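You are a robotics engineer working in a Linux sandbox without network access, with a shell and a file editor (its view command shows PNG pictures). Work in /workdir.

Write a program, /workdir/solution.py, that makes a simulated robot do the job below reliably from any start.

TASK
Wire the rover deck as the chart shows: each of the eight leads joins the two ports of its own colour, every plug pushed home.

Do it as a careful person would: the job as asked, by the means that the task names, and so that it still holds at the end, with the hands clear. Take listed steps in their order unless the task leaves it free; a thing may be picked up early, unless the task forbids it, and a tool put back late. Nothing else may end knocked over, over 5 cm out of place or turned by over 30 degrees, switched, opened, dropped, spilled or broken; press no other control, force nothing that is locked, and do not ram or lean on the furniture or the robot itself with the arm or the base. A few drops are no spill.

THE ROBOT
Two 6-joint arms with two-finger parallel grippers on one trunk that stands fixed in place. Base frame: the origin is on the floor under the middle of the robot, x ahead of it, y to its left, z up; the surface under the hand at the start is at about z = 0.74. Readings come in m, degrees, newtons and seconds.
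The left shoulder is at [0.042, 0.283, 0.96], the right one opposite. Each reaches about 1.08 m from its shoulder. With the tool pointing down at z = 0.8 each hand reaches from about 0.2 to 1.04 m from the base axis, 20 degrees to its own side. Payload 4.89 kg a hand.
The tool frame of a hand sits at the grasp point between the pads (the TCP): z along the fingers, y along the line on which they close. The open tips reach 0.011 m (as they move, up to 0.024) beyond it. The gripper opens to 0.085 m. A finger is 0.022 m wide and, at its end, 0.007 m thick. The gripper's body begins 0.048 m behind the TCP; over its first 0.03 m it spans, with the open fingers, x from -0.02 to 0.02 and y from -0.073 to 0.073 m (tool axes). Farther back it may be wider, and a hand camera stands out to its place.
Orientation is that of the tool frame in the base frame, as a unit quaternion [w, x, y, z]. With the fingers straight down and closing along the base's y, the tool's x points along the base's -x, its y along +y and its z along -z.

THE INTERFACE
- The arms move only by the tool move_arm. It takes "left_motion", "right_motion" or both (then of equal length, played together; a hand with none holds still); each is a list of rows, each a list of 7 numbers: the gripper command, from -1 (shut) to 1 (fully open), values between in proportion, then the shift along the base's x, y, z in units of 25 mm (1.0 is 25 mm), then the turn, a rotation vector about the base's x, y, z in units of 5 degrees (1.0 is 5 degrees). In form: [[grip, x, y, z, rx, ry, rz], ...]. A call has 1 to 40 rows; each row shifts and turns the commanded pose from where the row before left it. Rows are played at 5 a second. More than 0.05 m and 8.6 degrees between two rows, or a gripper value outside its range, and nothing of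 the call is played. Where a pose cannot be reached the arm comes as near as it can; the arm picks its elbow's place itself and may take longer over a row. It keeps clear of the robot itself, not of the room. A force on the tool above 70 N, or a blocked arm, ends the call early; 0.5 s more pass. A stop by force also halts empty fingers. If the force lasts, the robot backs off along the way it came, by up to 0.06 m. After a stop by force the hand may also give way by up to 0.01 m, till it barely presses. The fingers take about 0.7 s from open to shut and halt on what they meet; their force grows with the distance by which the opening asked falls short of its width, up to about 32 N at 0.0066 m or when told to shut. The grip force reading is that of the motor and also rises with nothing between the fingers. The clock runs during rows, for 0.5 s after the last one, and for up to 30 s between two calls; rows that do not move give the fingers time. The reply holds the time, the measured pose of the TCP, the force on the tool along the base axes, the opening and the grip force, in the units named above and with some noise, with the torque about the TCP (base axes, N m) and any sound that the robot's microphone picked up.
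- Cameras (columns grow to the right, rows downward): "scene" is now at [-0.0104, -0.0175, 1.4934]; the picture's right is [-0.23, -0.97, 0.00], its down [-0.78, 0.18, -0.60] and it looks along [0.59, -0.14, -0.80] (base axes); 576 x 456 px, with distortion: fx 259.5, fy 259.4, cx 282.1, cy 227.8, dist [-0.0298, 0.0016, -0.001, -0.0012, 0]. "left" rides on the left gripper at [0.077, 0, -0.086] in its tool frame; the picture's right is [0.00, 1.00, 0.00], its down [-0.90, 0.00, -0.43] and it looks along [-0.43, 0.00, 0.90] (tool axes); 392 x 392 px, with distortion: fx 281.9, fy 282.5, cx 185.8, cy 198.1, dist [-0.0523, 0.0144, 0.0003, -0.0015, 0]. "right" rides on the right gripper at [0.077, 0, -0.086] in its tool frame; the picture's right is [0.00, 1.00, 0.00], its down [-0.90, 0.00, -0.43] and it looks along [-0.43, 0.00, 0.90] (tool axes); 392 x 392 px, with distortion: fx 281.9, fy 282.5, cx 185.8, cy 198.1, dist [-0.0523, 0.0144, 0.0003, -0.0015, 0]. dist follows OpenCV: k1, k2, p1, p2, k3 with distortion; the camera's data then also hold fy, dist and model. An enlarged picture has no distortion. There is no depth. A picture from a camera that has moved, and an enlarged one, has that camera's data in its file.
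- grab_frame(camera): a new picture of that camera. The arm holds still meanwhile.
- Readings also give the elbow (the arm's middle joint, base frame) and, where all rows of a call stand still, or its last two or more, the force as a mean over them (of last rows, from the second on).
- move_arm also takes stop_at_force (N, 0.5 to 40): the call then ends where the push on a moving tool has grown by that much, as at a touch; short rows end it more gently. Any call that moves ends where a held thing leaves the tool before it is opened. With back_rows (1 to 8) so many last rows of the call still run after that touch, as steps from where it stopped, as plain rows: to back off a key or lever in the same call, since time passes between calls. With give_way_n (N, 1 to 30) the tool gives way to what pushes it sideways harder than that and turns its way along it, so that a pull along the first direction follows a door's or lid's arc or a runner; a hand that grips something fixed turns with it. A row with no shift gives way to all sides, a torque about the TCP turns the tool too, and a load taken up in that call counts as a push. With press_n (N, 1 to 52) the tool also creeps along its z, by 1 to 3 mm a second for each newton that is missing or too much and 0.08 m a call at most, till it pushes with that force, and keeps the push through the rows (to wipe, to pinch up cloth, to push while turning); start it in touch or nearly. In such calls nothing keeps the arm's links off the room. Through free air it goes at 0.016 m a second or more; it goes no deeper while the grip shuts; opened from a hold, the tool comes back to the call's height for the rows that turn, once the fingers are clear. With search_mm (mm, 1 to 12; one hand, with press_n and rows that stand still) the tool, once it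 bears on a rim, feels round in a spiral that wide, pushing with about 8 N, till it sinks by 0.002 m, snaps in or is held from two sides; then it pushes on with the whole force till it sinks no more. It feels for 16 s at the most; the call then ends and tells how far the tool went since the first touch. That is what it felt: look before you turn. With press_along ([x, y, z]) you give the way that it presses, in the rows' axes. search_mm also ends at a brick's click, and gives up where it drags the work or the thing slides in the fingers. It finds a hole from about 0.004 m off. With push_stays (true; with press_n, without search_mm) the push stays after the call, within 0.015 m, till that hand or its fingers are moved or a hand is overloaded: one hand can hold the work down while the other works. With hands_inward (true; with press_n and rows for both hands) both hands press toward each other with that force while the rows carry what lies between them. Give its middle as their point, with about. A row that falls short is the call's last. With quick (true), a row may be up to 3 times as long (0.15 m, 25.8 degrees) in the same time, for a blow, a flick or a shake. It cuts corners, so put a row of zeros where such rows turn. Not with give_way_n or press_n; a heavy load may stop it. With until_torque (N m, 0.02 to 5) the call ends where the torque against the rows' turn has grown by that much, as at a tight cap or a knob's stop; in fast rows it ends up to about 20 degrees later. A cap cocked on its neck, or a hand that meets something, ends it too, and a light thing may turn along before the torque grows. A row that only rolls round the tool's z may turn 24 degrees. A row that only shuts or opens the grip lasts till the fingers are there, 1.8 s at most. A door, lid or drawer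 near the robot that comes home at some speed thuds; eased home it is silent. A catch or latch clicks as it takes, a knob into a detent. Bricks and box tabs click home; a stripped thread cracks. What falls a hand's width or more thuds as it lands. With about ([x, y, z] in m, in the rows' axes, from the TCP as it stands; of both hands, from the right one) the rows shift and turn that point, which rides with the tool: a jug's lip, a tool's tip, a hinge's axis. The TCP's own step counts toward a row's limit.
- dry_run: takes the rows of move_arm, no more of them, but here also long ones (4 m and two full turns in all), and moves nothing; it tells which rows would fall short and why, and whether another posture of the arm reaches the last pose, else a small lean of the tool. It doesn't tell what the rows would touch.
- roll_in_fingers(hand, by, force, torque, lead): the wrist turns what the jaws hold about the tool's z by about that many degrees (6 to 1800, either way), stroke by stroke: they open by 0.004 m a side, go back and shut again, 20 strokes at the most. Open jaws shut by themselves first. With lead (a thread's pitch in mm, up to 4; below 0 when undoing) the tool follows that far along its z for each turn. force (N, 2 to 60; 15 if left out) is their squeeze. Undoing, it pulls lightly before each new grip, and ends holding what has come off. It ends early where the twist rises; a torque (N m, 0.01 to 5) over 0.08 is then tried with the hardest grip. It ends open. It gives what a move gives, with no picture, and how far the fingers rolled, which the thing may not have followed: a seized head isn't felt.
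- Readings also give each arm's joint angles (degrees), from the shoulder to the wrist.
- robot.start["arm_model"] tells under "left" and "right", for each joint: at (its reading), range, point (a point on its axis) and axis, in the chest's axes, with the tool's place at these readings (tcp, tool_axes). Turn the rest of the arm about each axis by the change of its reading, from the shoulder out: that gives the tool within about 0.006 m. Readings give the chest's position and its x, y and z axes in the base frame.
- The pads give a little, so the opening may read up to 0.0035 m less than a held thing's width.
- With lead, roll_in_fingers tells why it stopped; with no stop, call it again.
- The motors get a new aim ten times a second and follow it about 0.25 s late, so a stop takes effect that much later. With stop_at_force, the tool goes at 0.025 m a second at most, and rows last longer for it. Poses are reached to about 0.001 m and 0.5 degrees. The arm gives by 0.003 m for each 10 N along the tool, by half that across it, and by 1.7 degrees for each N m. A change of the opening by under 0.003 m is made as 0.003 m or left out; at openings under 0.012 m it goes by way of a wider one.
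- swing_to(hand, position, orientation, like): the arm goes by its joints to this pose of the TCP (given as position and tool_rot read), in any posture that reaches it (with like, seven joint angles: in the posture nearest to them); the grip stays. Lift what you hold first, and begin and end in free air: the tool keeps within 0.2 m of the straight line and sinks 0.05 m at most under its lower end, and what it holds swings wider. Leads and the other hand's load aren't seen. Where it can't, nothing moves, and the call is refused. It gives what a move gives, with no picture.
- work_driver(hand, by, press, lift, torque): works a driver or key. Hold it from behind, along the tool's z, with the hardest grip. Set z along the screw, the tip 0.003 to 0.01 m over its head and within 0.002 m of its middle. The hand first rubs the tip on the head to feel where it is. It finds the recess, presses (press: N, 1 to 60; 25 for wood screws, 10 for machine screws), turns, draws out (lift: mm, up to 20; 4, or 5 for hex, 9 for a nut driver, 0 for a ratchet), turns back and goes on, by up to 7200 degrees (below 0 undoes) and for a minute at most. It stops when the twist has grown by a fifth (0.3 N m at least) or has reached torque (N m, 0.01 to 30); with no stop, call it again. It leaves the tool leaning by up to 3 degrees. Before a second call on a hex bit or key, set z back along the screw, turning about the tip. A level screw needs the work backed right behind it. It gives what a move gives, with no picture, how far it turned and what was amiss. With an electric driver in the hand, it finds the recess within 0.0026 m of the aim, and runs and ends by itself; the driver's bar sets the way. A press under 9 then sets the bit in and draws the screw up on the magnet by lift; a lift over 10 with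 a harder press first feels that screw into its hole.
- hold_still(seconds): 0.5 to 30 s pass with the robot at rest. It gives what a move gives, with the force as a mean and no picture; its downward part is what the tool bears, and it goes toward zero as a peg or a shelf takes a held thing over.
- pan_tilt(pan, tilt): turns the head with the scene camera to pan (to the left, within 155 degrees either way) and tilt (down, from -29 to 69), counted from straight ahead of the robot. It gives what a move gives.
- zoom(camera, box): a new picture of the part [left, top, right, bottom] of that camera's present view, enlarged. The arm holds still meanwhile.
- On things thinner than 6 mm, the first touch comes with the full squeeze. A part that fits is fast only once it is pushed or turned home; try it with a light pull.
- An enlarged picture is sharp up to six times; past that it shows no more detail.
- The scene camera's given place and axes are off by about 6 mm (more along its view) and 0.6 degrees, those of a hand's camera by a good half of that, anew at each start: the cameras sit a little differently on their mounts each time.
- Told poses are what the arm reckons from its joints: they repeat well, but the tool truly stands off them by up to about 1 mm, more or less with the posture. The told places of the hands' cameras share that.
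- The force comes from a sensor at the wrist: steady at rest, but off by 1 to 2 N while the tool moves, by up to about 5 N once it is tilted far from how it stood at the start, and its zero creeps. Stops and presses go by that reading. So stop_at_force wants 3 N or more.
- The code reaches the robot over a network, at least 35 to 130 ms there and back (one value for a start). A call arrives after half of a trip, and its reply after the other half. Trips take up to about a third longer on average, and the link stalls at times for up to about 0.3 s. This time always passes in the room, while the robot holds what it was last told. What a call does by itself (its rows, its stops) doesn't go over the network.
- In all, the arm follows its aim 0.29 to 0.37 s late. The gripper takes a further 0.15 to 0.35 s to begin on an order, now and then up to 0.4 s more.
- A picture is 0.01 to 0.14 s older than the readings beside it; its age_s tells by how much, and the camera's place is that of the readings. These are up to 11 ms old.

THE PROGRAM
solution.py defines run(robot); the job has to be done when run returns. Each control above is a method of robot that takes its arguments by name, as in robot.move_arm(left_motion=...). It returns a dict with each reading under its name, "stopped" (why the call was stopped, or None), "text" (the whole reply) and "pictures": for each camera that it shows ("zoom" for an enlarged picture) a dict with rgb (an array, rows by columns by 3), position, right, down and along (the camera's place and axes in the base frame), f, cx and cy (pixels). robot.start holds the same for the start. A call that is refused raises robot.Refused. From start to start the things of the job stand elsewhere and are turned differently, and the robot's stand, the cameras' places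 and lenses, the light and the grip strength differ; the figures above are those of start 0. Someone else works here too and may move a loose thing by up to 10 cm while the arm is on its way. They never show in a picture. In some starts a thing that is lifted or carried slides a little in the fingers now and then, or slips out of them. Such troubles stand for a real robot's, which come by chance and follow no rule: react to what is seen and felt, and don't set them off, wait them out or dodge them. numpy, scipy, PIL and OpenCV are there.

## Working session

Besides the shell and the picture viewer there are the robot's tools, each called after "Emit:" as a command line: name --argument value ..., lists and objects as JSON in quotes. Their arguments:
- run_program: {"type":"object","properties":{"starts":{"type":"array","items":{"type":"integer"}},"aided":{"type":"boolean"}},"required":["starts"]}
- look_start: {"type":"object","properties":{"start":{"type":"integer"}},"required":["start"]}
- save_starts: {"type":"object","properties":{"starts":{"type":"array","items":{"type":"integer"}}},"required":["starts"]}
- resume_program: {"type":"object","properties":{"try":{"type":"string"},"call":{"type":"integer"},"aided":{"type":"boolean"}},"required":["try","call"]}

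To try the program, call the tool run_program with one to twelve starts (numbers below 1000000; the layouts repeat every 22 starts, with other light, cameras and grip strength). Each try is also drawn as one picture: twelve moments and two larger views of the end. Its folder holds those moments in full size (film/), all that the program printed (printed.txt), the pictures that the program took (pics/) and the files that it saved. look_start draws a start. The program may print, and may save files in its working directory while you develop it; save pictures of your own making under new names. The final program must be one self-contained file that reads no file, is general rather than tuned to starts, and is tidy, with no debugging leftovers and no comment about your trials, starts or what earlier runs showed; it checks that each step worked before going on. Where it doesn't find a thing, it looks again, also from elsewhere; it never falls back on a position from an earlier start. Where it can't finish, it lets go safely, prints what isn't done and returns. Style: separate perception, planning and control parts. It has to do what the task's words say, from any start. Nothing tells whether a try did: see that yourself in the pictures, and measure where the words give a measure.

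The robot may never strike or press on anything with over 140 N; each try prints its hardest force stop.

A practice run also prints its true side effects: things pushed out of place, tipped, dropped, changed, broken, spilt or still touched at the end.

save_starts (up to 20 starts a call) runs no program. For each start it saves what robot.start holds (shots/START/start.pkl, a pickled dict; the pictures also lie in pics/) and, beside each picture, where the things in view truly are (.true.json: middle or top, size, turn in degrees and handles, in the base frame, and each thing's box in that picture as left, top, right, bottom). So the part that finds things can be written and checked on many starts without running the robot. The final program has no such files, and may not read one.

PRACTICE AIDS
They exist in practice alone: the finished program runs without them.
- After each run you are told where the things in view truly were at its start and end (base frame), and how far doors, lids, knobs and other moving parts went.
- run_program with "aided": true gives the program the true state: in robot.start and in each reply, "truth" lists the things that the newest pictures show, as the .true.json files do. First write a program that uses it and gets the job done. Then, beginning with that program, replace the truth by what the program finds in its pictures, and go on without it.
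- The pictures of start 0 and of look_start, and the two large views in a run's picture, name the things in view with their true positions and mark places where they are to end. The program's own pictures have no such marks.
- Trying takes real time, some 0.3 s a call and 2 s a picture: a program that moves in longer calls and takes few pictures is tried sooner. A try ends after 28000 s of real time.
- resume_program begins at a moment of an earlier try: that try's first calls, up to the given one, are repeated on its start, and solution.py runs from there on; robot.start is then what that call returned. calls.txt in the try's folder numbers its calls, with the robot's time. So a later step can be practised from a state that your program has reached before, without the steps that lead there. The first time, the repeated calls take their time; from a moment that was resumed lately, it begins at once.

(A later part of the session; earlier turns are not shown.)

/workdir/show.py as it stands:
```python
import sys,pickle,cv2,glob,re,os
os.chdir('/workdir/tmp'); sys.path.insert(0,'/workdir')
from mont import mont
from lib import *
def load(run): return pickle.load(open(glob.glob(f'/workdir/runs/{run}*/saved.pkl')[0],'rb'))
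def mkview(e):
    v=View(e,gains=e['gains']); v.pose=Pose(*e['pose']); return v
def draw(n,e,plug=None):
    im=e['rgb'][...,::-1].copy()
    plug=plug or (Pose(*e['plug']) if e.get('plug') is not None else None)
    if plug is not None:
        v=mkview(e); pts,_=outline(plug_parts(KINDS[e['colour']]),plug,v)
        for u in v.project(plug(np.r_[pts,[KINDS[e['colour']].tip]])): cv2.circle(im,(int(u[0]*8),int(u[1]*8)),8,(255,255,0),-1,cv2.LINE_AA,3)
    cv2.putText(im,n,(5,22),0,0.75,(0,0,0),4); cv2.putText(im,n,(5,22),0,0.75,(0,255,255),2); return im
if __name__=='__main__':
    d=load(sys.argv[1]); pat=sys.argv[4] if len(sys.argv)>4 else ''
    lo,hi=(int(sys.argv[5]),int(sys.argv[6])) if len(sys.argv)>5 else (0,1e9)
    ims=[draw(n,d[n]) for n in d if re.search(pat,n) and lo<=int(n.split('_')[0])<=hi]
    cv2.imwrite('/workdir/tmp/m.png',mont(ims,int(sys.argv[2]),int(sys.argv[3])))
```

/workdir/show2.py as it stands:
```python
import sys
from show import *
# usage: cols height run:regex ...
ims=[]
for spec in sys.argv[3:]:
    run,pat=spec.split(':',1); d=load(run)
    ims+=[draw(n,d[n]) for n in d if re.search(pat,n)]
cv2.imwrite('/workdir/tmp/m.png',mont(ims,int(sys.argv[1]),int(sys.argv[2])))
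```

Emit:
resume_program --try "021_start4414" --call 186

```text
start 4414: the program ran to its end; ended at 349 s after 9 calls; force stops 0; side effects: wd purple lead a is still touched; picture: runs/031_start4414/film.png
truly, at the start (base frame, m): red lead middle [0.749, 0.243, 0.743]; red plug middle [0.626, 0.252, 0.746], turned -93.0 degrees; red plug middle [0.873, 0.238, 0.746], turned -93.0 degrees; orange lead middle [0.618, 0.223, 0.743]; orange plug middle [0.494, 0.227, 0.746], turned -91.0 degrees; orange plug middle [0.741, 0.223, 0.746], turned -91.0 degrees; yellow lead middle [0.623, 0.162, 0.743]; yellow plug middle [0.499, 0.166, 0.746], turned -90.0 degrees; yellow plug middle [0.746, 0.163, 0.746], turned -90.0 degrees; green lead middle [0.645, 0.12, 0.743]; green plug middle [0.521, 0.123, 0.746], turned -90.0 degrees; green plug middle [0.769, 0.122, 0.746], turned -90.0 degrees; blue lead middle [0.683, -0.289, 0.743]; blue plug middle [0.559, -0.291, 0.746], turned -90.0 degrees; blue plug middle [0.807, -0.292, 0.746], turned -90.0 degrees; white lead middle [0.657, -0.373, 0.743]
truly, at the end (base frame, m): red lead middle [0.749, 0.243, 0.743]; red plug middle [0.626, 0.252, 0.746], turned -93.0 degrees; red plug middle [0.873, 0.238, 0.746], turned -93.0 degrees; orange lead middle [0.618, 0.223, 0.743]; orange plug middle [0.494, 0.227, 0.746], turned -91.0 degrees; orange plug middle [0.741, 0.223, 0.746], turned -91.0 degrees; yellow lead middle [0.705, 0.056, 0.808]; yellow plug middle [0.703, 0.158, 0.752], turned -179.0 degrees; yellow plug middle [0.679, -0.015, 0.808], turned 164.0 degrees; green lead middle [0.645, 0.12, 0.743]; green plug middle [0.521, 0.123, 0.746], turned -90.0 degrees; green plug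 middle [0.769, 0.122, 0.746], turned -90.0 degrees; blue lead middle [0.683, -0.289, 0.743]; blue plug middle [0.807, -0.292, 0.746], turned -90.0 degrees; white lead middle [0.665, -0.34, 0.743]; white plug middle [0.791, -0.339, 0.746], turned -86.0 degrees
purple 7 [-0.   0.2  9. ] [0. 1. 5.] 
purple twist 0.0176 [-0.2 -0.2  9. ] [1. 0. 8.] 
purple twist 0.0172 [-0.7 -0.9  7.2] [-0. -1.  4.] 
purple 26 [-0.8 -1.   6.5] [ 2. -1. 26.] 
purple 3 [-0.7 -1.   6.4] [-2. -2.  2.]
```

```bash
cd /workdir && python3 show2.py 3 420 '031_start4414:stuck' '021_start4414:183_m'
```

```text
(no output)
```

View /workdir/tmp/m.png

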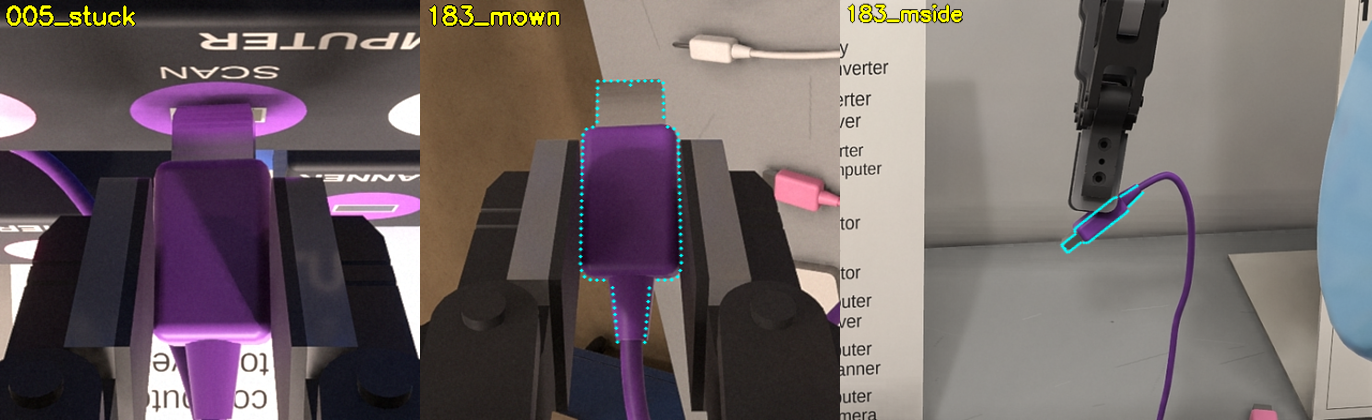

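```bash
cd /workdir && cat > skews.py <<'E'
import re,glob,numpy as np,collections,sys
T=collections.defaultdict(list)
for f in sorted(glob.glob('/workdir/runs/%s*/log.txt'%sys.argv[1])):
    gs=[];w=None;first=False;cur=None
    for l in open(f):
        if '==== PLUG' in l: c=l.split()[3][:2]; n='0' if ',' in l else '1'; gs=[]; first=True
        if '] pinch' in l or 'UNPLUG' in l: gs=[]
        m=re.search(r"grasp (\S+) \('c\S+ a(\S+) r(\S+)'",l)
        if m: gs.append((float(m.group(1)),float(m.group(3))))
        if ' mv ' in l: w=float(re.search(r' w (\S+)',l).group(1))
        if '] measured' in l and first and gs:
            r=min(gs)[1]; face=round(r/90)*90; flat=c in('pu','pi')
            cur=[w,'']; T[('flat%d'%(face%180) if flat else 'round',abs(r-face),n)].append(cur); first=False
        if '] gap' in l and cur:
            cur[1]='' if 'snap' in l else 'x'; cur=None
for k in sorted(T): print(k,len(T[k]),dict(sorted(collections.Counter('%.1f%s'%(round(w*2)/2,s) for w,s in T[k]).items())))
E
python3 skews.py '0[12][019]'
```

```text
('flat0', 0.0, '0') 57 {'16.5': 1, '17.0': 37, '17.0x': 5, '17.5': 11, '17.5x': 3}
('flat0', 0.0, '1') 5 {'16.5': 1, '17.0': 3, '17.5': 1}
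('flat0', 8.0, '0') 12 {'17.0': 3, '17.0x': 1, '17.5': 4, '17.5x': 4}
('flat0', 8.0, '1') 3 {'17.0': 1, '17.5': 1, '18.5': 1}
('flat90', 0.0, '0') 1 {'10.0': 1}
('flat90', 0.0, '1') 57 {'10.0': 53, '10.0x': 1, '10.5': 3}
('flat90', 8.0, '1') 2 {'10.0': 2}
('round', 0.0, '0') 188 {'12.0': 174, '12.0x': 14}
('round', 0.0, '1') 171 {'12.0': 157, '12.0x': 5, '12.5': 6, '12.5x': 3}
('round', 15.0, '0') 17 {'12.0': 7, '12.0x': 1, '12.5': 7, '12.5x': 2}
('round', 15.0, '1') 35 {'12.0': 28, '12.0x': 4, '12.5': 1, '16.0': 1, '16.0x': 1}
('round', 30.0, '1') 4 {'12.0x': 1, '12.5': 1, '16.5': 1, '17.0': 1}
```

```bash
cd /workdir && python3 - <<'E'
import re,glob,numpy as np,collections
G=[];meds=[]
for f in sorted(glob.glob('/workdir/runs/02[01]*/log.txt')):
    g=[]
    for l in open(f):
        if '==== PLUG' in l: c=l.split()[3][:2]+('0' if ',' in l else '1')
        if '] measured' in l: s=l.split('[')[-1].strip()
        if ' gap 26' in l and 'snap' in l:
            g.append((float(re.search(r'gap 26 \[(.*?)\]',l).group(1).split()[2]),f[23:-8],c,s))
    meds.append(round(np.median([x[0] for x in g]),1)); G+=g
print(meds); print(sorted(G)[::-1][:12]); print(np.histogram([x[0] for x in G],np.arange(-2,4,.5))[0])
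E
cat t_end.py
```

```text
[np.float64(0.9), np.float64(0.7), np.float64(0.2), np.float64(0.7), np.float64(1.4), np.float64(1.0), np.float64(0.7), np.float64(1.0), np.float64(0.5), np.float64(-0.2), np.float64(0.7), np.float64(1.0), np.float64(0.4), np.float64(0.3), np.float64(0.9), np.float64(1.3), np.float64(1.0), np.float64(0.6), np.float64(1.1), np.float64(0.4), np.float64(1.1), np.float64(0.7), np.float64(0.4)]
[(3.78, '16', 'or1', '25.19 16.8 ]'), (3.48, '7710', 'pu0', '32.34 38.24]'), (3.26, '4414', 'pu1', '54.02 32.52]'), (2.62, '1', 'pu1', '44.1  37.21]'), (2.48, '7710', 'wh1', '2.98 31.08]'), (2.29, '17', 'wh0', '17.62 15.95]'), (2.17, '12', 'wh1', '3.64 22.79]'), (2.11, '17', 'pi0', '55.52 36.93]'), (1.98, '9903', 'ye1', '47.69 28.07]'), (1.97, '18', 'wh0', '-2.11 24.49]'), (1.96, '1', 'pi1', '41.05 47.33]'), (1.91, '33019', 'pu0', '44.01 37.97]')]
[  2   1   7  28  78 128  78  33   4   1   2]
from show import *
import lib
E=[];S=[]
for f in sorted(glob.glob(f'/workdir/runs/{sys.argv[1]}*/saved.pkl')):
    d=pickle.load(open(f,'rb'))
    for n,e in d.items():
        if 'end' not in n: continue
        v=mkview(e); deck=Pose(*e['deck'])
        for p in ALL_PORTS:
            port=deck(port_place(*p)); s=plug_presence(v,p[0],port); u=v.project(port+0.012*Z); h=int(0.035*v.scale(port))
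            (S if p in e['seated'] else E).append((s,f[23:-10]+':'+n[:-4]+p[0][:2]+str(p[1]),cv2.getRectSubPix(e['rgb'][...,::-1].copy(),(2*h,2*h),tuple(map(float,u)))))
S.sort(key=lambda r:r[0]); E.sort(key=lambda r:-r[0])
print(len(S),[(round(r[0],2),r[1]) for r in S[:12]]); print(len(E),[(round(r[0],2),r[1]) for r in E[:12]])
ims=[]
for r in S[:8]+E[:8]:
    im=cv2.resize(r[2],(200,200),interpolation=cv2.INTER_CUBIC); cv2.putText(im,'%s %.2f'%(r[1],r[0]),(3,15),0,0.5,(0,255,255),1); ims.append(im)
cv2.imwrite('/workdir/tmp/m.png',mont(ims,8,200))
```

```bash
cd /workdir && wc -l src/*.py && cat src/p1_model.py
```

```text
    43 src/dev.py
    96 src/e1.py
    82 src/e2.py
    13 src/e3.py
    16 src/e4.py
    21 src/e5.py
    20 src/e6.py
   166 src/p1_model.py
   454 src/p2_perception.py
   487 src/p3_planning.py
   135 src/p4_control.py
   468 src/p5_job.py
  2001 total
"""Wires the rover deck: each of the eight leads joins the two ports of its own colour.

The leads lie flat and the ports face up, so a plug is taken with the hand leaning over its
cable and is then stood on end. A plug that leaves no room for that is first pinched from above
and moved to a freer place.

Parts: model (what the things are like), perception, planning, control, and the job itself.
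Lengths are in metres and angles in degrees.
"""
from contextlib import suppress
from dataclasses import dataclass
from functools import lru_cache
from itertools import product

import cv2
import numpy as np
from scipy import ndimage
from scipy.optimize import least_squares
from scipy.spatial.transform import Rotation

# ======================================================================================
# Model
# ======================================================================================

MM = 0.001
X, Y, Z = np.eye(3)
TABLE_Z = 0.74
DOWN = np.diag([-1.0, 1.0, -1.0])   # fingers straight down, camera toward the robot


def turn(axis, degrees):
    return Rotation.from_rotvec(np.radians(degrees) * np.asarray(axis, float)).as_matrix()


def unit(vector):
    return vector / np.maximum(np.linalg.norm(vector, axis=-1, keepdims=True), 1e-12)


def wrap(degrees):
    return (degrees + 180.0) % 360.0 - 180.0


def heading(vector):
    return np.degrees(np.arctan2(vector[1], vector[0]))


def toward(degrees):
    """The level direction with that heading."""
    return turn(Z, degrees) @ X


def angle_between(a, b):
    return np.degrees(np.arccos(np.clip(unit(a) @ unit(b), -1.0, 1.0)))


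def ramp(value, low, high):
    return np.clip((value - low) / (high - low), 0.0, 1.0)


def grid(*axes):
    """All combinations of the given coordinates, one to a row."""
    return np.stack(np.meshgrid(*axes, indexing="ij"), -1).reshape(-1, len(axes))


def ring(radius, count, z=0.0):
    angles = np.linspace(0, 2 * np.pi, count, endpoint=False)
    return np.c_[radius * np.cos(angles), radius * np.sin(angles), np.full(count, z)]


@dataclass(frozen=True, eq=False)
class Pose:
    """A frame: its origin p and its axes, the columns of R."""
    p: np.ndarray
    R: np.ndarray

    def __call__(self, points):
        return np.asarray(points) @ self.R.T + self.p

    def __matmul__(self, other):
        return Pose(self(other.p), self.R @ other.R)

    @property
    def inv(self):
        return Pose(-self.R.T @ self.p, self.R.T)

    @property
    def axis(self):
        return self.R[:, 2]

    def shifted(self, shift):
        return Pose(self.p + shift, self.R)

    def turned(self, rotation, about):
        return Pose(about + rotation @ (self.p - about), rotation @ self.R)

    def nudged(self, step):
        """Moved by a shift and a rotation vector (radians), both in its own axes."""
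        return self @ Pose(np.asarray(step[:3]), Rotation.from_rotvec(step[3:6]).as_matrix())


@dataclass(frozen=True)
class PlugKind:
    """A plug's frame sits in the middle of its body: z toward the pin, y across its width."""
    width: float
    thickness: float
    pin_length: float
    pin_width: float
    sleeve_radii: tuple

    @property
    def flat(self):
        return self.width > self.thickness

    @property
    def tip(self):
        return (BODY_HALF + self.pin_length) * Z

    def span(self, way):
        """The body's extent along a direction across it, given in the plug's frame."""
        across = np.array([self.thickness, self.width]) - 2 * ROUNDING
        return float(np.abs(way[:2]) @ across) + 2 * ROUNDING


BODY_HALF = 13 * MM
ROUNDING = 1.5 * MM                 # of the body's edges
SLEEVE_END = -24 * MM               # where the cable leaves the plug
CABLE_LENGTH = 0.205
CABLE_RADIUS = 2 * MM
BARREL = PlugKind(12 * MM, 12 * MM, 9 * MM, 5.5 * MM, (4.0 * MM, 2.6 * MM))
JACK = PlugKind(12 * MM, 12 * MM, 14 * MM, 3.5 * MM, (4.0 * MM, 2.8 * MM))
FLAT = PlugKind(17 * MM, 9 * MM, 9 * MM, 12 * MM, (3.3 * MM, 2.2 * MM))
KINDS = {"red": BARREL, "orange": BARREL, "yellow": BARREL, "green": BARREL, "blue": BARREL,
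         "white": JACK, "purple": FLAT, "pink": FLAT}

# The deck's frame lies on the table midway between the motors' ports, x toward the battery;
# its figures are in millimetres. Leads and ports are listed in the order of work, which leaves
# room for the leaning hand and keeps the loose ends away from the chart.
PORTS = {"yellow": ((108, 60, 54), (108, -14, 56)),
         "purple": ((108, -94, 56), (188, -60, 52)),
         "white": ((108, -54, 56), (34, -26, 54)),
         "pink": ((108, -136, 56), (190, -130, 62)),
         "blue": ((0, -92, 62), (-7, -26, 54)),
         "orange": ((108, 100, 54), (34, 26, 54)),
         "red": ((108, 140, 54), (188, 135, 60)),
         "green": ((0, 92, 62), (-7, 26, 54))}
ALL_PORTS = [(colour, index) for colour in PORTS for index in (0, 1)]
PORT_RADIUS = 13.5 * MM             # of the coloured disc around the socket
DECK_MIDDLE = np.array([84, 0, 54]) * MM
PLATE = (-61, 229, -175, 175, 32)   # least and greatest x, least and greatest y, top
MODULES = ((71, 130, 38, 160, 54), (71, 130, -159, 8, 56), (-40, 51, -49, 49, 54),
           (-32, 19, 72, 112, 62), (-19, 7, 112, 170, 61), (-9, -3, 170, 184, 51),
           (-32, 19, -112, -72, 62), (-19, 7, -170, -112, 61), (-9, -3, -184, -170, 51),
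           (160, 206, 40, 160, 60), (159, 209, -78, 14, 52), (162, 208, -33, 13, 72),
           (160, 208, -155, -105, 62))
CLUTTER = ((-45, 140, -700, -402, 75), (-80, 250, 435, 700, 40))
CHART_FOOT = 258
CHARTS = ((CHART_FOOT, 460, -290, 345, 290), (245, 460, -700, -420, 290), (258, 460, 500, 700, 290))
CHART_SLOPE = 2.75
WALL = (455, 549, -700, 700, 2000)
FREE_TABLE = (-110, 360, -400, 400)


def port_place(colour, index):
    return np.array(PORTS[colour][index]) * MM
```

```bash
cd /workdir && cat src/p4_control.py
```

```text
# ======================================================================================
# Control
# ======================================================================================

ROWS_PER_SECOND = 5
STILL = np.zeros(6)
ARM_GIVE = 0.35 * MM                # for each newton
TRAVEL_Z = TABLE_Z + 0.21


class Trouble(Exception):
    """A step did not work."""


class Camera:
    """One of the robot's cameras, with what has been learnt about its mount and its colours."""

    def __init__(self, robot, name):
        self.robot, self.name = robot, name
        self.whole = View(robot.grab_frame(camera=name)["pictures"][name])
        self.mount_error = np.zeros(6)
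        self.gains = np.ones(3)

    def view(self, box=None):
        height, width = self.whole.raw.shape[:2]
        box = [0, 0, width, height] if box is None else [int(round(edge)) for edge in box]
        return self.corrected(self.robot.zoom(camera=self.name, box=box)["pictures"]["zoom"])

    def corrected(self, picture):
        return View(picture, self.mount_error, self.gains)

    def close_view(self, local_point, radius):
        """An enlarged view of what lies within radius of a point in the camera's frame."""
        size = np.array(self.whole.raw.shape[1::-1])
        depth = max(local_point[2], 0.03)
        half = np.clip(radius * self.whole.f / depth, size.min() / 12, size.min() / 2)
        middle = np.clip(self.whole.centre + self.whole.f * local_point[:2] / depth,
                         half, size - half)
        return self.view(np.r_[middle - half, middle + half])


class Arm:
    """One arm with its gripper and its camera."""

    def __init__(self, robot, side):
        self.robot, self.side = robot, side
        self.reading = robot.hold_still(seconds=0.5)
        self.camera = Camera(robot, side)
        self.mount = self.pose.inv @ self.camera.whole.told
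        self.opening = FULL_OPENING
        self.sounds = ""
        self.deck = None                # the deck's pose as this arm reckons it

    @property
    def pose(self):
        w, x, y, z = self.reading[f"{self.side}_tool_rot"]
        return Pose(np.array(self.reading[f"{self.side}_position"], float),
                    Rotation.from_quat([x, y, z, w]).as_matrix())

    @property
    def width(self):
        return self.reading[f"{self.side}_gripper_width"]

    @property
    def holding(self):
        return self.opening == 0 and self.width > 2 * MM

    @property
    def force(self):
        return np.array(self.reading[f"{self.side}_wrist_force"], float)

    def look_at(self, point, radius):
        eye = (self.pose @ self.mount).nudged(self.camera.mount_error)
        return self.camera.close_view(eye.inv(point), radius)

    def tool_in(self, view):
        """Where the tool stood when that view was taken."""
        return view.told @ self.mount.inv

    def play(self, steps, **options):
        """Plays steps (shift, rotation vector in degrees); returns why it stopped, or None."""
        grip = float(np.clip(2 * self.opening / FULL_OPENING - 1, -1, 1))
        rows = [[grip, *map(float, step[:3] / 0.025), *map(float, step[3:] / 5)] for step in steps]
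        for first in range(0, len(rows), 40):
            try:
                self.reading = self.robot.move_arm(
                    **{f"{self.side}_motion": rows[first:first + 40]}, **options)
            except self.robot.Refused as refusal:
                raise Trouble(f"a move was refused: {refusal}") from refusal
            self.sounds += str(self.reading.get("heard") or "")
            trace_move(self, len(rows), options)
            if self.reading["stopped"]:
                break
        return self.reading["stopped"]

    def move(self, *goals, speed=0.2, turn_speed=40.0, easing=1, settle=0, **options):
        """Goes through the goals; returns why it stopped early, or None."""
        poses = plan_path(self.side, [self.pose, *goals], speed / ROWS_PER_SECOND,
                          turn_speed / ROWS_PER_SECOND, easing)
        steps = [np.r_[b.p - a.p, np.degrees(Rotation.from_matrix(b.R @ a.R.T).as_rotvec())]
                 for a, b in zip(poses, poses[1:])]
        return self.play(steps + [STILL] * settle, **options)

    def go(self, *goals, **options):
        """Goes through free air and checks that the hand got there with what it held."""
        was_holding = self.holding
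        stopped = self.move(*goals, **options)
        if was_holding and not self.holding:
            raise Trouble("the lead slipped out of the fingers")
        if stopped or np.linalg.norm(self.pose.p - within_stretch(self.side, goals[-1]).p) > 0.01:
            raise Trouble(f"the {self.side} hand did not arrive: {stopped or 'out of reach'}")

    def travel(self, *goals, **options):
        """Goes to the goals by way of a height that clears everything on the table."""
        ends = [self.pose, goals[0]]
        lifts = [TRAVEL_Z - pose(FINGERTIP)[2] for pose in ends]
        self.go(*[pose.shifted(lift * Z) for pose, lift in zip(ends, lifts) if lift > 0.01],
                *goals, **options)

    def press(self, point, force, rows, **options):
        """Pushes straight down with a point of the tool's frame."""
        self.play([STILL] * rows, press_n=force, press_along=[0, 0, -1],
                  about=(self.pose.R @ point).tolist(), **options)

    def heard(self, sound):
        """Whether the microphone has picked that sound up since the last time of asking."""
        found = sound in self.sounds
        self.sounds = self.sounds.replace(sound, "")
        return found

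    def grip(self, opening):
        self.opening = opening
        self.play([STILL] * 2)
```

```bash
cd /workdir && cat src/p5_job.py src/dev.py
```

```text
# ======================================================================================
# The job
# ======================================================================================

ROUNDS = 3
TRIES_PER_ROUND = 7                 # for one lead
HANG_HEIGHT = 0.27                  # of a held plug whose lead hangs clear of the table
CARRY_HEIGHT = 0.125                # of a held plug whose lead is plugged in at its other end
DOUBTFUL, SURE = 0.42, 0.6          # qualities of a plug's fit
EASY_GRASP, HARD_GRASP = 6, 12      # costs
SEARCH_PUSH, PLAIN_PUSH = 26, 30    # newtons
LEAST_MARGIN = 2                    # between the hand and the deck, in millimetres
NO_LITTER = np.zeros((0, 3))


class Job:
    def __init__(self, robot):
        self.robot = robot
        self.scene = Camera(robot, "scene")
        self.arms = {side: Arm(robot, side) for side in OUTWARD}
        self.arm = None
        self.rough_deck = self.overview = None
        self.seated = {}                # for each filled port, the grasp that filled it
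        self.held = None                # the pose of the plug in the working hand
        self.litter = NO_LITTER
        self.trails = {colour: [] for colour in PORTS}
        self.margin = LEAST_MARGIN

    @property
    def deck(self):
        return self.arm.deck

    def terrain(self):
        return Terrain(self.arm.side, self.deck, self.seated, self.litter, self.margin)

    def port(self, colour, index):
        return self.deck(port_place(colour, index))

    def open_ports(self, colour):
        return [index for index in (0, 1) if (colour, index) not in self.seated]

    def anchor(self, colour):
        """The port that holds one end of a lead, or None."""
        held = [index for index in (0, 1) if (colour, index) in self.seated]
        return self.port(colour, held[0]) if held else None

    def target(self, colour):
        """Where the lead's next plug goes."""
        anchor, port = self.anchor(colour), self.port(colour, self.open_ports(colour)[0])
        if anchor is not None:
            return Target(port, heading(anchor - port), False)
        trail = plan_trail(self.terrain(), port, self.trails[colour])
        return Target(port, trail, True)

    # ---- finding things ----

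    def park(self, arm):
        """Takes an arm out to its side, clear of the table and of the head's view."""
        ahead, aside = (Pose(np.array([x, y * OUTWARD[arm.side], z]), DOWN)
                        for x, y, z in ((0.44, 0.42, 1.08), (0.28, 0.74, 1.12)))
        if np.linalg.norm(arm.pose.p - aside.p) > 0.01:
            arm.opening = FULL_OPENING
            arm.travel(ahead, aside)

    def find_deck(self):
        for arm in self.arms.values():
            self.park(arm)
        table = grid(np.arange(0.35, 0.8, 0.02), np.arange(-0.45, 0.4, 0.02), [TABLE_Z])
        for gaze in (None, (0, 52), (-25, 48), (25, 48)):
            if gaze:
                self.robot.pan_tilt(pan=gaze[0], tilt=gaze[1])
                self.scene = Camera(self.robot, "scene")
            self.scene.gains = grey_gains(self.scene.whole, table)
            self.rough_deck, share = search_deck(self.scene.view())
            trace("deck", self.rough_deck.p / MM, share)
            if share > 0.35:
                middle = self.scene.whole.told.inv(self.rough_deck(DECK_MIDDLE))
                self.overview = self.scene.close_view(middle, 0.2)
                keep("scene", self.overview)
                return
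        raise Trouble("the deck is not in view")

    def calibrate(self, arm):
        """Learns where the deck is for this arm and how the arm's camera sits."""
        outward = OUTWARD[arm.side]
        target = self.rough_deck(DECK_MIDDLE + 0.03 * outward * Y)
        pictures = []
        for yaw, slant in ((60 * outward, -5), (0, -25), (-65 * outward, -15)):
            arm.travel(viewpoint(arm.mount, target, 0.32, yaw, slant), settle=1)
            pictures.append(arm.camera.view().picture)
        arm.camera.gains = grey_gains(View(pictures[1]), table_around(self.rough_deck))
        views = [arm.camera.corrected(picture) for picture in pictures]
        keep("cal", views[1])
        fit = fit_deck(views, self.rough_deck, 4 * MM, 30 * MM)
        if fit is None:
            raise Trouble("the deck's ports do not show from the hand")
        arm.deck, arm.camera.mount_error = fit

    def use(self, side):
        """Makes that arm the working one, with the other out of its way."""
        arm = self.arms[side]
        if arm is self.arm and arm.deck:
            return
        if self.arm:
            self.park(self.arm)
        self.arm = arm
        if arm.deck is None:
            self.calibrate(arm)
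        fit = fit_deck([self.overview], arm.deck, 6 * MM, 0.01 * MM)
        if fit:
            self.scene.mount_error = fit[1]

    def views_of(self, target, distance, radius, slants):
        """Close views of a target, one for each pair of slants, from poses within reach."""
        arm, terrain, views = self.arm, self.terrain(), []
        for slant, side_slant in slants:
            pose = plan_view(terrain, arm.mount, target, distance, slant, side_slant)
            if pose is not None:
                arm.travel(pose, settle=1)
                views.append(arm.look_at(target, radius))
        return views

    def litter_in(self, views, colour, centre, radius):
        others = [other for other in PORTS if other != colour and self.open_ports(other)]
        return find_litter(views, self.deck, others, centre, radius)

    def inspect(self, colour, near):
        """Looks closely at a place; returns the pose of the lead's plug there and its quality."""
        kind, outward = KINDS[colour], OUTWARD[self.arm.side]
        known = lookalikes(self.deck, colour, self.seated)
        self.arm.opening = FULL_OPENING
        views = self.views_of(near, 0.33, 0.05,
                              ((0, 10 * outward), (-24, -4 * outward), (0, -16 * outward)))
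        plug, quality = locate_plug(
            kind, near, [PlugEvidence(view, colour, near, known) for view in views])
        trace("located", colour, plug and plug_str(plug, self.deck), quality)
        for view in views: keep("close%d" % views.index(view), view, plug=plug, colour=colour, near=near, seated=set(self.seated), deck=self.deck)
        if quality < DOUBTFUL or not self.terrain().has_room_for(plug):
            return None, 0.0
        far = self.litter[np.abs(self.litter - self.deck.inv(plug.p))[:, :2].max(1) > 0.035]
        self.litter = np.r_[far, self.litter_in(views, colour, plug.p, 0.035)]
        if lies_flat(kind, plug):
            plug = Pose(np.r_[plug.p[:2], self.deck.p[2] + kind.thickness / 2],
                        lying(heading(plug.axis)))
        return plug, quality

    def loose_plugs(self, colour):
        """Yields the lead's loose plugs, each with its cable, looking at ever more places."""
        kind, anchor, outward = KINDS[colour], self.anchor(colour), OUTWARD[self.arm.side]
        known = lookalikes(self.deck, colour, self.seated)
        if anchor is None:
            areas = [(self.deck([x, y * outward, 0]), 0.25)
                     for x, y in ((0.1, 0.28), (0.08, 0.05), (0.2, 0.42), (0.1, -0.25))]
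        else:
            areas = [(self.terrain().landing(anchor, trail) + 0.015 * Z, 0.13)
                     for trail in self.trails[colour][-1:]] + [(anchor, 0.25)]
        seen, doubtful = [], []
        self.arm.opening = FULL_OPENING
        for centre, radius in areas:
            views = self.views_of(centre, 0.36, radius, ((-3, -9 * outward), (-3, 9 * outward)))
            if len(views) < 2:
                continue
            for view in views: keep("wide%d" % views.index(view), view, colour=colour, near=centre, seated=set(self.seated), deck=self.deck)
            self.litter = self.litter_in(views, colour, centre, radius)
            evidences = [PlugEvidence(view, colour, centre, known) for view in views]
            guesses = [guess for guess in spot_plugs(kind, centre, evidences, 12)
                       if anchor is None or np.linalg.norm(guess.p - anchor) < CABLE_LENGTH + 0.03]
            terrain = self.terrain()
            guesses.sort(key=lambda guess: not terrain.has_room_for(guess))
            best = sorted(guesses[:2], key=lambda guess: guess.axis[0] * (anchor is None))
            for guess in best + guesses[2:4]:
                if any(np.linalg.norm(guess.p - plug.p) < 15 * MM for plug in seen):
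                    continue
                plug, quality = self.inspect(colour, guess.p)
                if quality > SURE:
                    seen.append(plug)
                    yield plug, follow_cable(plug, evidences)
                    if len(seen) == len(self.open_ports(colour)):
                        return
                elif plug is not None:
                    doubtful.append((quality, plug, follow_cable(plug, evidences)))
            if seen:
                return
        if doubtful:
            yield max(doubtful, key=lambda entry: entry[0])[1:]

    def measure_held(self, colour):
        """Shows the held plug to the head's camera and learns how it sits in the fingers."""
        arm, kind, anchor, held = self.arm, KINDS[colour], self.anchor(colour), self.held
        if anchor is None:
            outward = OUTWARD[arm.side]
            spots = [self.deck([x, 0.2 * outward, HANG_HEIGHT]) for x in (0.05, 0.12)]
            cable_heading = 90 * outward
        else:
            away = heading(arm.pose(held.p) - anchor)
            spots = [np.r_[(anchor + 0.1 * toward(away + more))[:2], TABLE_Z + CARRY_HEIGHT + 0.01]
                     for more in (0, -25, 25)]
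            cable_heading = away + 180
        eye = self.scene.whole.told.nudged(self.scene.mount_error)
        poses = plan_showing(self.terrain(), held, arm.width, spots, cable_heading, eye.p)
        best = -np.inf
        for pose in poses[:7:3]:
            arm.go(pose, speed=0.12, easing=4 if anchor is None else 1, settle=2)
            own = arm.look_at(arm.pose(held.p), 0.036)
            tool = arm.tool_in(own)
            side = self.scene.close_view(eye.inv(tool(held.p)), 0.04)
            near_side = np.array([1, np.sign(tool.inv(eye.p)[1]), 1])
            finger = [tool(grid(*[(low - 2, high + 2) for low, high in box]) * near_side * MM)
                      for box in finger_boxes(arm.width)]
            found, support = fit_held(kind, held, tool, PlugEvidence(own, colour, tool(held.p)),
                                      PlugEvidence(side, colour, tool(held.p), finger))
            trace("measured", held_str(held), "->", held_str(found), np.array(support))
            keep("mown", own, plug=tool @ found, colour=colour, tool=tool, held=held, width=arm.width)
            keep("mside", side, plug=tool @ found, colour=colour, tool=tool, held=held, width=arm.width)
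            if sum(support) > best and colour_of(tool @ found, own) == colour:
                best, self.held = sum(support), found
            if best > 18:
                break
        if best < 4:
            raise Trouble("the plug does not show in the fingers")

    def look_over(self):
        """Looks at the whole deck and takes note of ports that have lost their plugs."""
        self.park(self.arm)
        view = self.scene.close_view(self.scene.whole.told.inv(self.deck(DECK_MIDDLE)), 0.19)
        keep("end", view, deck=self.deck, seated={k: ((g.tool @ g.held).p, (g.tool @ g.held).R) for k, g in self.seated.items()})
        trace("cover", " ".join("%d%s" % (100 * plug_presence(view, p[0], self.port(*p)), "+" * (p in self.seated)) for p in ALL_PORTS))
        least = 0.5 if self.arm.heard("pop") else 0.25
        for colour, index in list(self.seated):
            if plug_presence(view, colour, self.port(colour, index)) < least:
                trace("EMPTY", colour, index)
                del self.seated[colour, index]

    # ---- handling a plug ----

    def take(self, kind, grasp, widths):
        """Shuts the fingers on a lead and checks that what they hold is that wide."""
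        arm = self.arm
        arm.opening = grasp.opening
        arm.travel(grasp.backed_off(0.06), grasp.backed_off(0.03))
        arm.move(grasp.tool, speed=0.025, stop_at_force=6, settle=1)
        if np.linalg.norm(arm.pose.p - grasp.tool.p) > 4 * MM:
            self.margin += 1
            arm.move(grasp.backed_off(0.06), speed=0.1)
            raise Trouble("the fingers met something above the plug")
        arm.grip(0)
        if not widths[0] < arm.width < widths[1]:
            arm.grip(grasp.opening)
            arm.move(grasp.backed_off(0.06), speed=0.1)
            raise Trouble("the fingers did not shut on what they were to take")
        self.held = squared(kind, grasp.held, arm.width)

    def raised(self, colour, tool):
        """The tool pose moved up or down to the height at which the held plug is carried."""
        height = HANG_HEIGHT if self.anchor(colour) is None else CARRY_HEIGHT
        return tool.shifted((TABLE_Z + height - tool(self.held.p)[2]) * Z)

    def lift(self, colour, grasp):
        """Lifts the gripped plug clear of the table and the deck."""
        arm, anchor = self.arm, self.anchor(colour)
        plug = grasp.tool @ grasp.held
        if anchor is None:
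            x = self.deck.inv(plug.p - 0.12 * plug.axis)[0]
            spot = self.deck([np.clip(x, 0.06, 0.13), 0.25 * OUTWARD[arm.side], 0])
        else:
            spot = anchor + 0.1 * toward(heading(plug.p - anchor))
        on_table = plug.p[2] < TABLE_Z + PLATE[-1] * MM
        first = grasp.tool.shifted(0.06 * grasp.up) if on_table else self.raised(colour, grasp.tool)
        arm.go(first, self.raised(colour, grasp.tool.shifted(spot - plug.p)), speed=0.12)

    def bring_over(self, colour, seat, target):
        """Carries the held plug to just above its port."""
        arm, held = self.arm, self.held
        if target.trailing:
            poses = plan_approach(self.terrain(), held, arm.width, seat, target.cable_heading)
            if poses is None:
                raise Trouble("there is no way to the port")
            trace("approach", [(self.deck.inv(pose(held.p)) / MM).round().tolist() for pose in poses])
            arm.go(self.raised(colour, poses[0]), poses[0], speed=0.1, easing=4)
            arm.go(*poses[1:], speed=0.05)
        else:
            arm.go(*plan_round(arm.side, self.deck, self.anchor(colour), arm.pose,
                               self.raised(colour, seat)), speed=0.12)
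        hover = seat.shifted((KINDS[colour].pin_length + 5 * MM) * Z)
        arm.go(hover.shifted(0.01 * Z), hover, speed=0.05, turn_speed=25, settle=1)

    def push_home(self, colour, seat):
        """Pushes the held plug into its port; returns whether it snapped in.

        The pin feels for the socket first. If it sticks in the mouth, the hand is set straight
        again for a plain push.
        """
        arm, kind, held = self.arm, KINDS[colour], self.held
        arm.heard("snap")
        arm.press(held(kind.tip), SEARCH_PUSH, 2, search_mm=5)
        gap = (arm.pose(held.p) - seat(held.p))[2]
        trace("gap", SEARCH_PUSH, (arm.pose(self.held.p) - seat(self.held.p)) / MM, round(angle_between(arm.pose.axis, seat.axis)), arm.sounds)
        if arm.heard("snap"):
            return True
        keep("stuck", arm.look_at(seat(self.held.p), 0.036), plug=arm.pose @ self.held, colour=colour)
        if gap < kind.pin_length - 2 * MM:
            arm.move(seat.shifted((gap + 1 * MM) * Z), speed=0.02)
            unloaded = arm.force[2]
            arm.press(held(kind.tip), PLAIN_PUSH, 7)
            trace("gap", PLAIN_PUSH, (arm.pose(self.held.p) - seat(self.held.p)) / MM, round(angle_between(arm.pose.axis, seat.axis)), arm.sounds)
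            arm.move(arm.pose.shifted(max(arm.force[2] - unloaded, 0) * ARM_GIVE * Z), speed=0.02)
            if arm.heard("snap") and not arm.heard("pop"):
                return True
        arm.move(arm.pose.shifted(0.02 * Z), speed=0.025)
        arm.go(self.raised(colour, arm.pose), speed=0.1)
        return False

    def let_go(self):
        arm = self.arm
        arm.grip(min(arm.width + RELEASE, FULL_OPENING))
        arm.move(*plan_withdrawal(arm.side, arm.pose), speed=0.1)

    def put_down(self, colour):
        """Lays the held plug on a free part of the table."""
        arm, anchor, terrain = self.arm, self.anchor(colour), self.terrain()
        trace("put_down")
        if anchor is None:
            lanes = [self.deck([[0.2, y, 0.24], [-0.03, y, 0]])
                     for y in np.arange(0.24, 0.35, 0.02) * OUTWARD[arm.side]]
        else:
            direction = plan_trail(terrain, anchor, ())
            self.trails[colour].append(direction)
            foot = np.r_[anchor[:2], TABLE_Z]
            lanes = [(foot + 0.1 * toward(way) + CARRY_HEIGHT * Z,
                      terrain.landing(anchor, way) - short * toward(way))
                     for way in direction + np.array([0, -20, 20]) for short in (0, 0.015)]
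        poses = plan_laying(terrain, KINDS[colour], self.held, arm.width + RELEASE, lanes)
        if poses is None:
            raise Trouble("there is no room to lay the plug down")
        if anchor is None:
            way = [self.raised(colour, poses[0]), poses[0]]
        else:
            way = plan_round(arm.side, self.deck, anchor, self.raised(colour, arm.pose), poses[0])
        arm.go(self.raised(colour, arm.pose), *way, poses[1], speed=0.1)
        arm.move(poses[2], speed=0.025, stop_at_force=5)
        self.let_go()

    # ---- a lead ----

    def make_room(self, colour, pinch, shift):
        """Moves a plug to a freer place: by a shift over the table, or else through the air."""
        trace("pinch", held_str(pinch.held), round(pinch.opening / MM), tool_angles(self.arm.side, pinch.tool).round().tolist(), shift if shift is None else shift / MM)
        self.take(KINDS[colour], pinch, (1 * MM, pinch.opening))
        if shift is None:
            self.lift(colour, pinch)
            self.put_down(colour)
        else:
            self.arm.move(pinch.tool.shifted(4 * MM * Z), pinch.tool.shifted(shift + 4 * MM * Z),
                          speed=0.025, stop_at_force=8)
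            self.let_go()

    def choose_grasp(self, colour):
        """The best grasp of a loose plug of the lead, or None; makes room for it if need be."""
        kind, anchored = KINDS[colour], self.anchor(colour) is not None
        for bearable in (HARD_GRASP, 1.5 * HARD_GRASP, 2 * HARD_GRASP, np.inf):
            ends, grasps = [], []
            for end in self.loose_plugs(colour):
                ends.append(end)
                grasps.append(plan_grasp(self.terrain(), kind, end[0], self.target(colour)))
                trace("grasp", grasps[-1][0], grasps[-1][1] and (held_str(grasps[-1][1].held), round(grasps[-1][1].opening / MM), tool_angles(self.arm.side, grasps[-1][1].tool).round().tolist()), "cable", len(end[1]))
                if grasps[-1][0] < EASY_GRASP:
                    break
            cost, grasp = cheapest(grasps)
            if cost <= bearable:
                return grasp
            clearing_cost, clearing = cheapest(
                plan_clearing(self.terrain(), kind, *end, anchored) for end in ends)
            if cost <= bearable + clearing_cost:
                return grasp
            self.make_room(colour, *clearing)

    def pick_up(self, colour):
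        """Takes a loose plug of the lead or, if that cannot be done, pulls its seated plug."""
        arm, kind, port = self.arm, KINDS[colour], None
        grasp = self.choose_grasp(colour)
        if grasp is None and self.anchor(colour) is not None:
            port = (colour, 1 - self.open_ports(colour)[0])
            self.look_over()
            grasp = self.seated.get(port)
            trace("UNPLUG", port)
        if grasp is None:
            raise Trouble("no plug of the lead can be taken")
        self.take(kind, grasp, (kind.thickness - 2 * MM, kind.width + 4 * MM))
        if port is not None:
            arm.move(grasp.tool.shifted(0.03 * Z), speed=0.025)
            if not arm.heard("pop"):
                self.let_go()
                raise Trouble("the seated plug does not come out")
            del self.seated[port]
        self.lift(colour, grasp)

    def plug_in(self, colour):
        """Takes a plug of the lead and seats it in the next of the lead's ports."""
        arm, kind = self.arm, KINDS[colour]
        trace("==== PLUG", colour, self.open_ports(colour), arm.reading["t"])
        self.pick_up(colour)
        target, terrain = self.target(colour), self.terrain()
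        for _ in range(3):
            self.measure_held(colour)
            cost, seat = plan_insertion(terrain, kind, self.held, target)
            trace("insertion", cost, "cable", round(target.cable_heading), "lean", seat and round(heading(-seat.axis)))
            if seat is None:
                raise Trouble("the plug sits badly in the fingers")
            self.bring_over(colour, seat, target)
            if self.push_home(colour, seat):
                self.seated[colour, self.open_ports(colour)[0]] = Grasp(
                    seat, self.held, arm.width + RELEASE)
                if target.trailing:
                    self.trails[colour].append(target.cable_heading)
                self.let_go()
                return
        raise Trouble("the plug does not go in")

    def recover(self, colour):
        """Gets the hand free, empty and more upright after a step has gone wrong."""
        arm = self.arm
        if arm.pose(FINGERTIP)[2] < TABLE_Z + CARRY_HEIGHT - 0.02:
            arm.move(arm.pose.shifted(0.02 * Z), speed=0.025, stop_at_force=20)
        if arm.holding:
            with suppress(Trouble):
                self.put_down(colour)
                return
        if arm.holding:
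            sink = arm.pose(FINGERTIP)[2] - TABLE_Z
            arm.move(arm.pose.shifted(-sink * Z), speed=0.025, stop_at_force=4)
        self.let_go()

    def wire(self, colour):
        """Plugs in what is still loose of a lead."""
        self.margin = LEAST_MARGIN
        for _ in range(TRIES_PER_ROUND):
            if not self.open_ports(colour):
                return
            try:
                self.use("left" if PORTS[colour][0][1] > 0 else "right")
                if "pop" in self.arm.sounds:
                    self.look_over()
                self.plug_in(colour)
                if not self.open_ports(colour):
                    self.look_over()
            except Trouble as trouble:
                trace("TROUBLE", colour, trouble)
                print(f"The {colour} lead: {trouble}.")
                self.recover(colour)

    def work(self):
        self.find_deck()
        for _ in range(ROUNDS):
            for colour in PORTS:
                self.wire(colour)
        self.park(self.arm)


def run(robot):
    job = Job(Counted(robot))
    try:
        job.work()
    except Trouble as trouble:
        print(f"Stopped: {trouble}.")
    finally: dump()
    loose = [f"{colour} ({len(job.open_ports(colour))} of 2 plugs not home)"
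             for colour in PORTS if job.open_ports(colour)]
    print("Not done: " + ", ".join(loose) if loose else "All eight leads are plugged in.")
import pickle, time
np.set_printoptions(precision=2, suppress=True, linewidth=200)
_LOG = open('log.txt', 'w'); _SAVED = {}; _T0 = time.time(); _N = [0]
def trace(*a):
    print('[%d]' % _N[0], *[round(float(v), 3) if isinstance(v, (float, np.floating)) else v for v in a], file=_LOG, flush=True)
def trace_move(arm, n, options):
    r = arm.reading
    extra = [v for k, v in r.items() if k == 'heard' or 'went' in k]
    trace('   mv', arm.side[0], r['t'], n, (arm.pose.p / MM).round(1), tool_angles(arm.side, arm.pose).round(0), 'F', arm.force, 'w', round(arm.width / MM, 1), ''.join(k[0] for k in options), extra or '', (r['stopped'] or '').replace('stopped in ', '').replace('the force on the tool changed by as much as was asked', 'FORCE').split('; the comm')[0][:110])
def keep(name, view, **more):
    pic = dict(view.picture); pic['rgb'] = np.asarray(pic['rgb'])
    _SAVED['%03d_%s' % (_N[0], name)] = dict(pic, pose=(view.pose.p, view.pose.R), gains=view.rgb.sum((0, 1)) / view.raw.sum((0, 1)), **{k: ((v.p, v.R) if isinstance(v, Pose) else v) for k, v in more.items()})
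def dump():
    trace('real time', time.time() - _T0, 'cpu', time.process_time()); pickle.dump(_SAVED, open('saved.pkl', 'wb'))
class Counted:
    def __init__(s, r): s._r = r; s.start = r.start; s.Refused = r.Refused
    def __getattr__(s, k):
        def f(**kw):
            _N[0] += 1
            return getattr(s._r, k)(**kw)
        return f
def plug_str(pose, deck):
    l = deck.inv @ pose
    return '%s yaw %.0f pitch %.0f roll %.0f' % ((l.p / MM).round(1), heading(l.axis), -np.degrees(np.arcsin(l.axis[2])), np.degrees(np.arctan2(l.R[2, 1], l.R[2, 0])))
def held_str(h):
    r = turn(Y, -slant_of(h)) @ h.R
    return 'c(%.1f,%.1f) a%.0f r%.0f' % (h.p[0] / MM, h.p[2] / MM, slant_of(h), heading(r[:, 0]))

def truth(job, colour):
    if 'truth' not in job.robot.start: return
    r = job.robot.grab_frame(camera='scene'); t = r.get('truth'); t = t['things'] if isinstance(t, dict) else t
    trace('truth', [((job.deck.inv(np.array(e['centre'])) / MM).round().astype(int).tolist(), e.get('tilt')) for e in t if e['name'] == colour + ' plug'])

def final_truth(job):
    if 'truth' not in job.robot.start: return
    r = job.robot.grab_frame(camera='scene'); t = r.get('truth'); t = t['things'] if isinstance(t, dict) else t
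    out = []
    for colour, index in ALL_PORTS:
        want = job.port(colour, index); want[2] = TABLE_Z + (PORTS[colour][index][2] + 14) * MM
        ds = [np.array(e['centre']) - want for e in t if e['name'] == colour + ' plug']
        d = min(ds, key=np.linalg.norm) if ds else np.ones(3)
        out.append('%.0f/%.0f' % (np.hypot(*d[:2]) / MM, d[2] / MM))
    trace('FINAL', *out)
```

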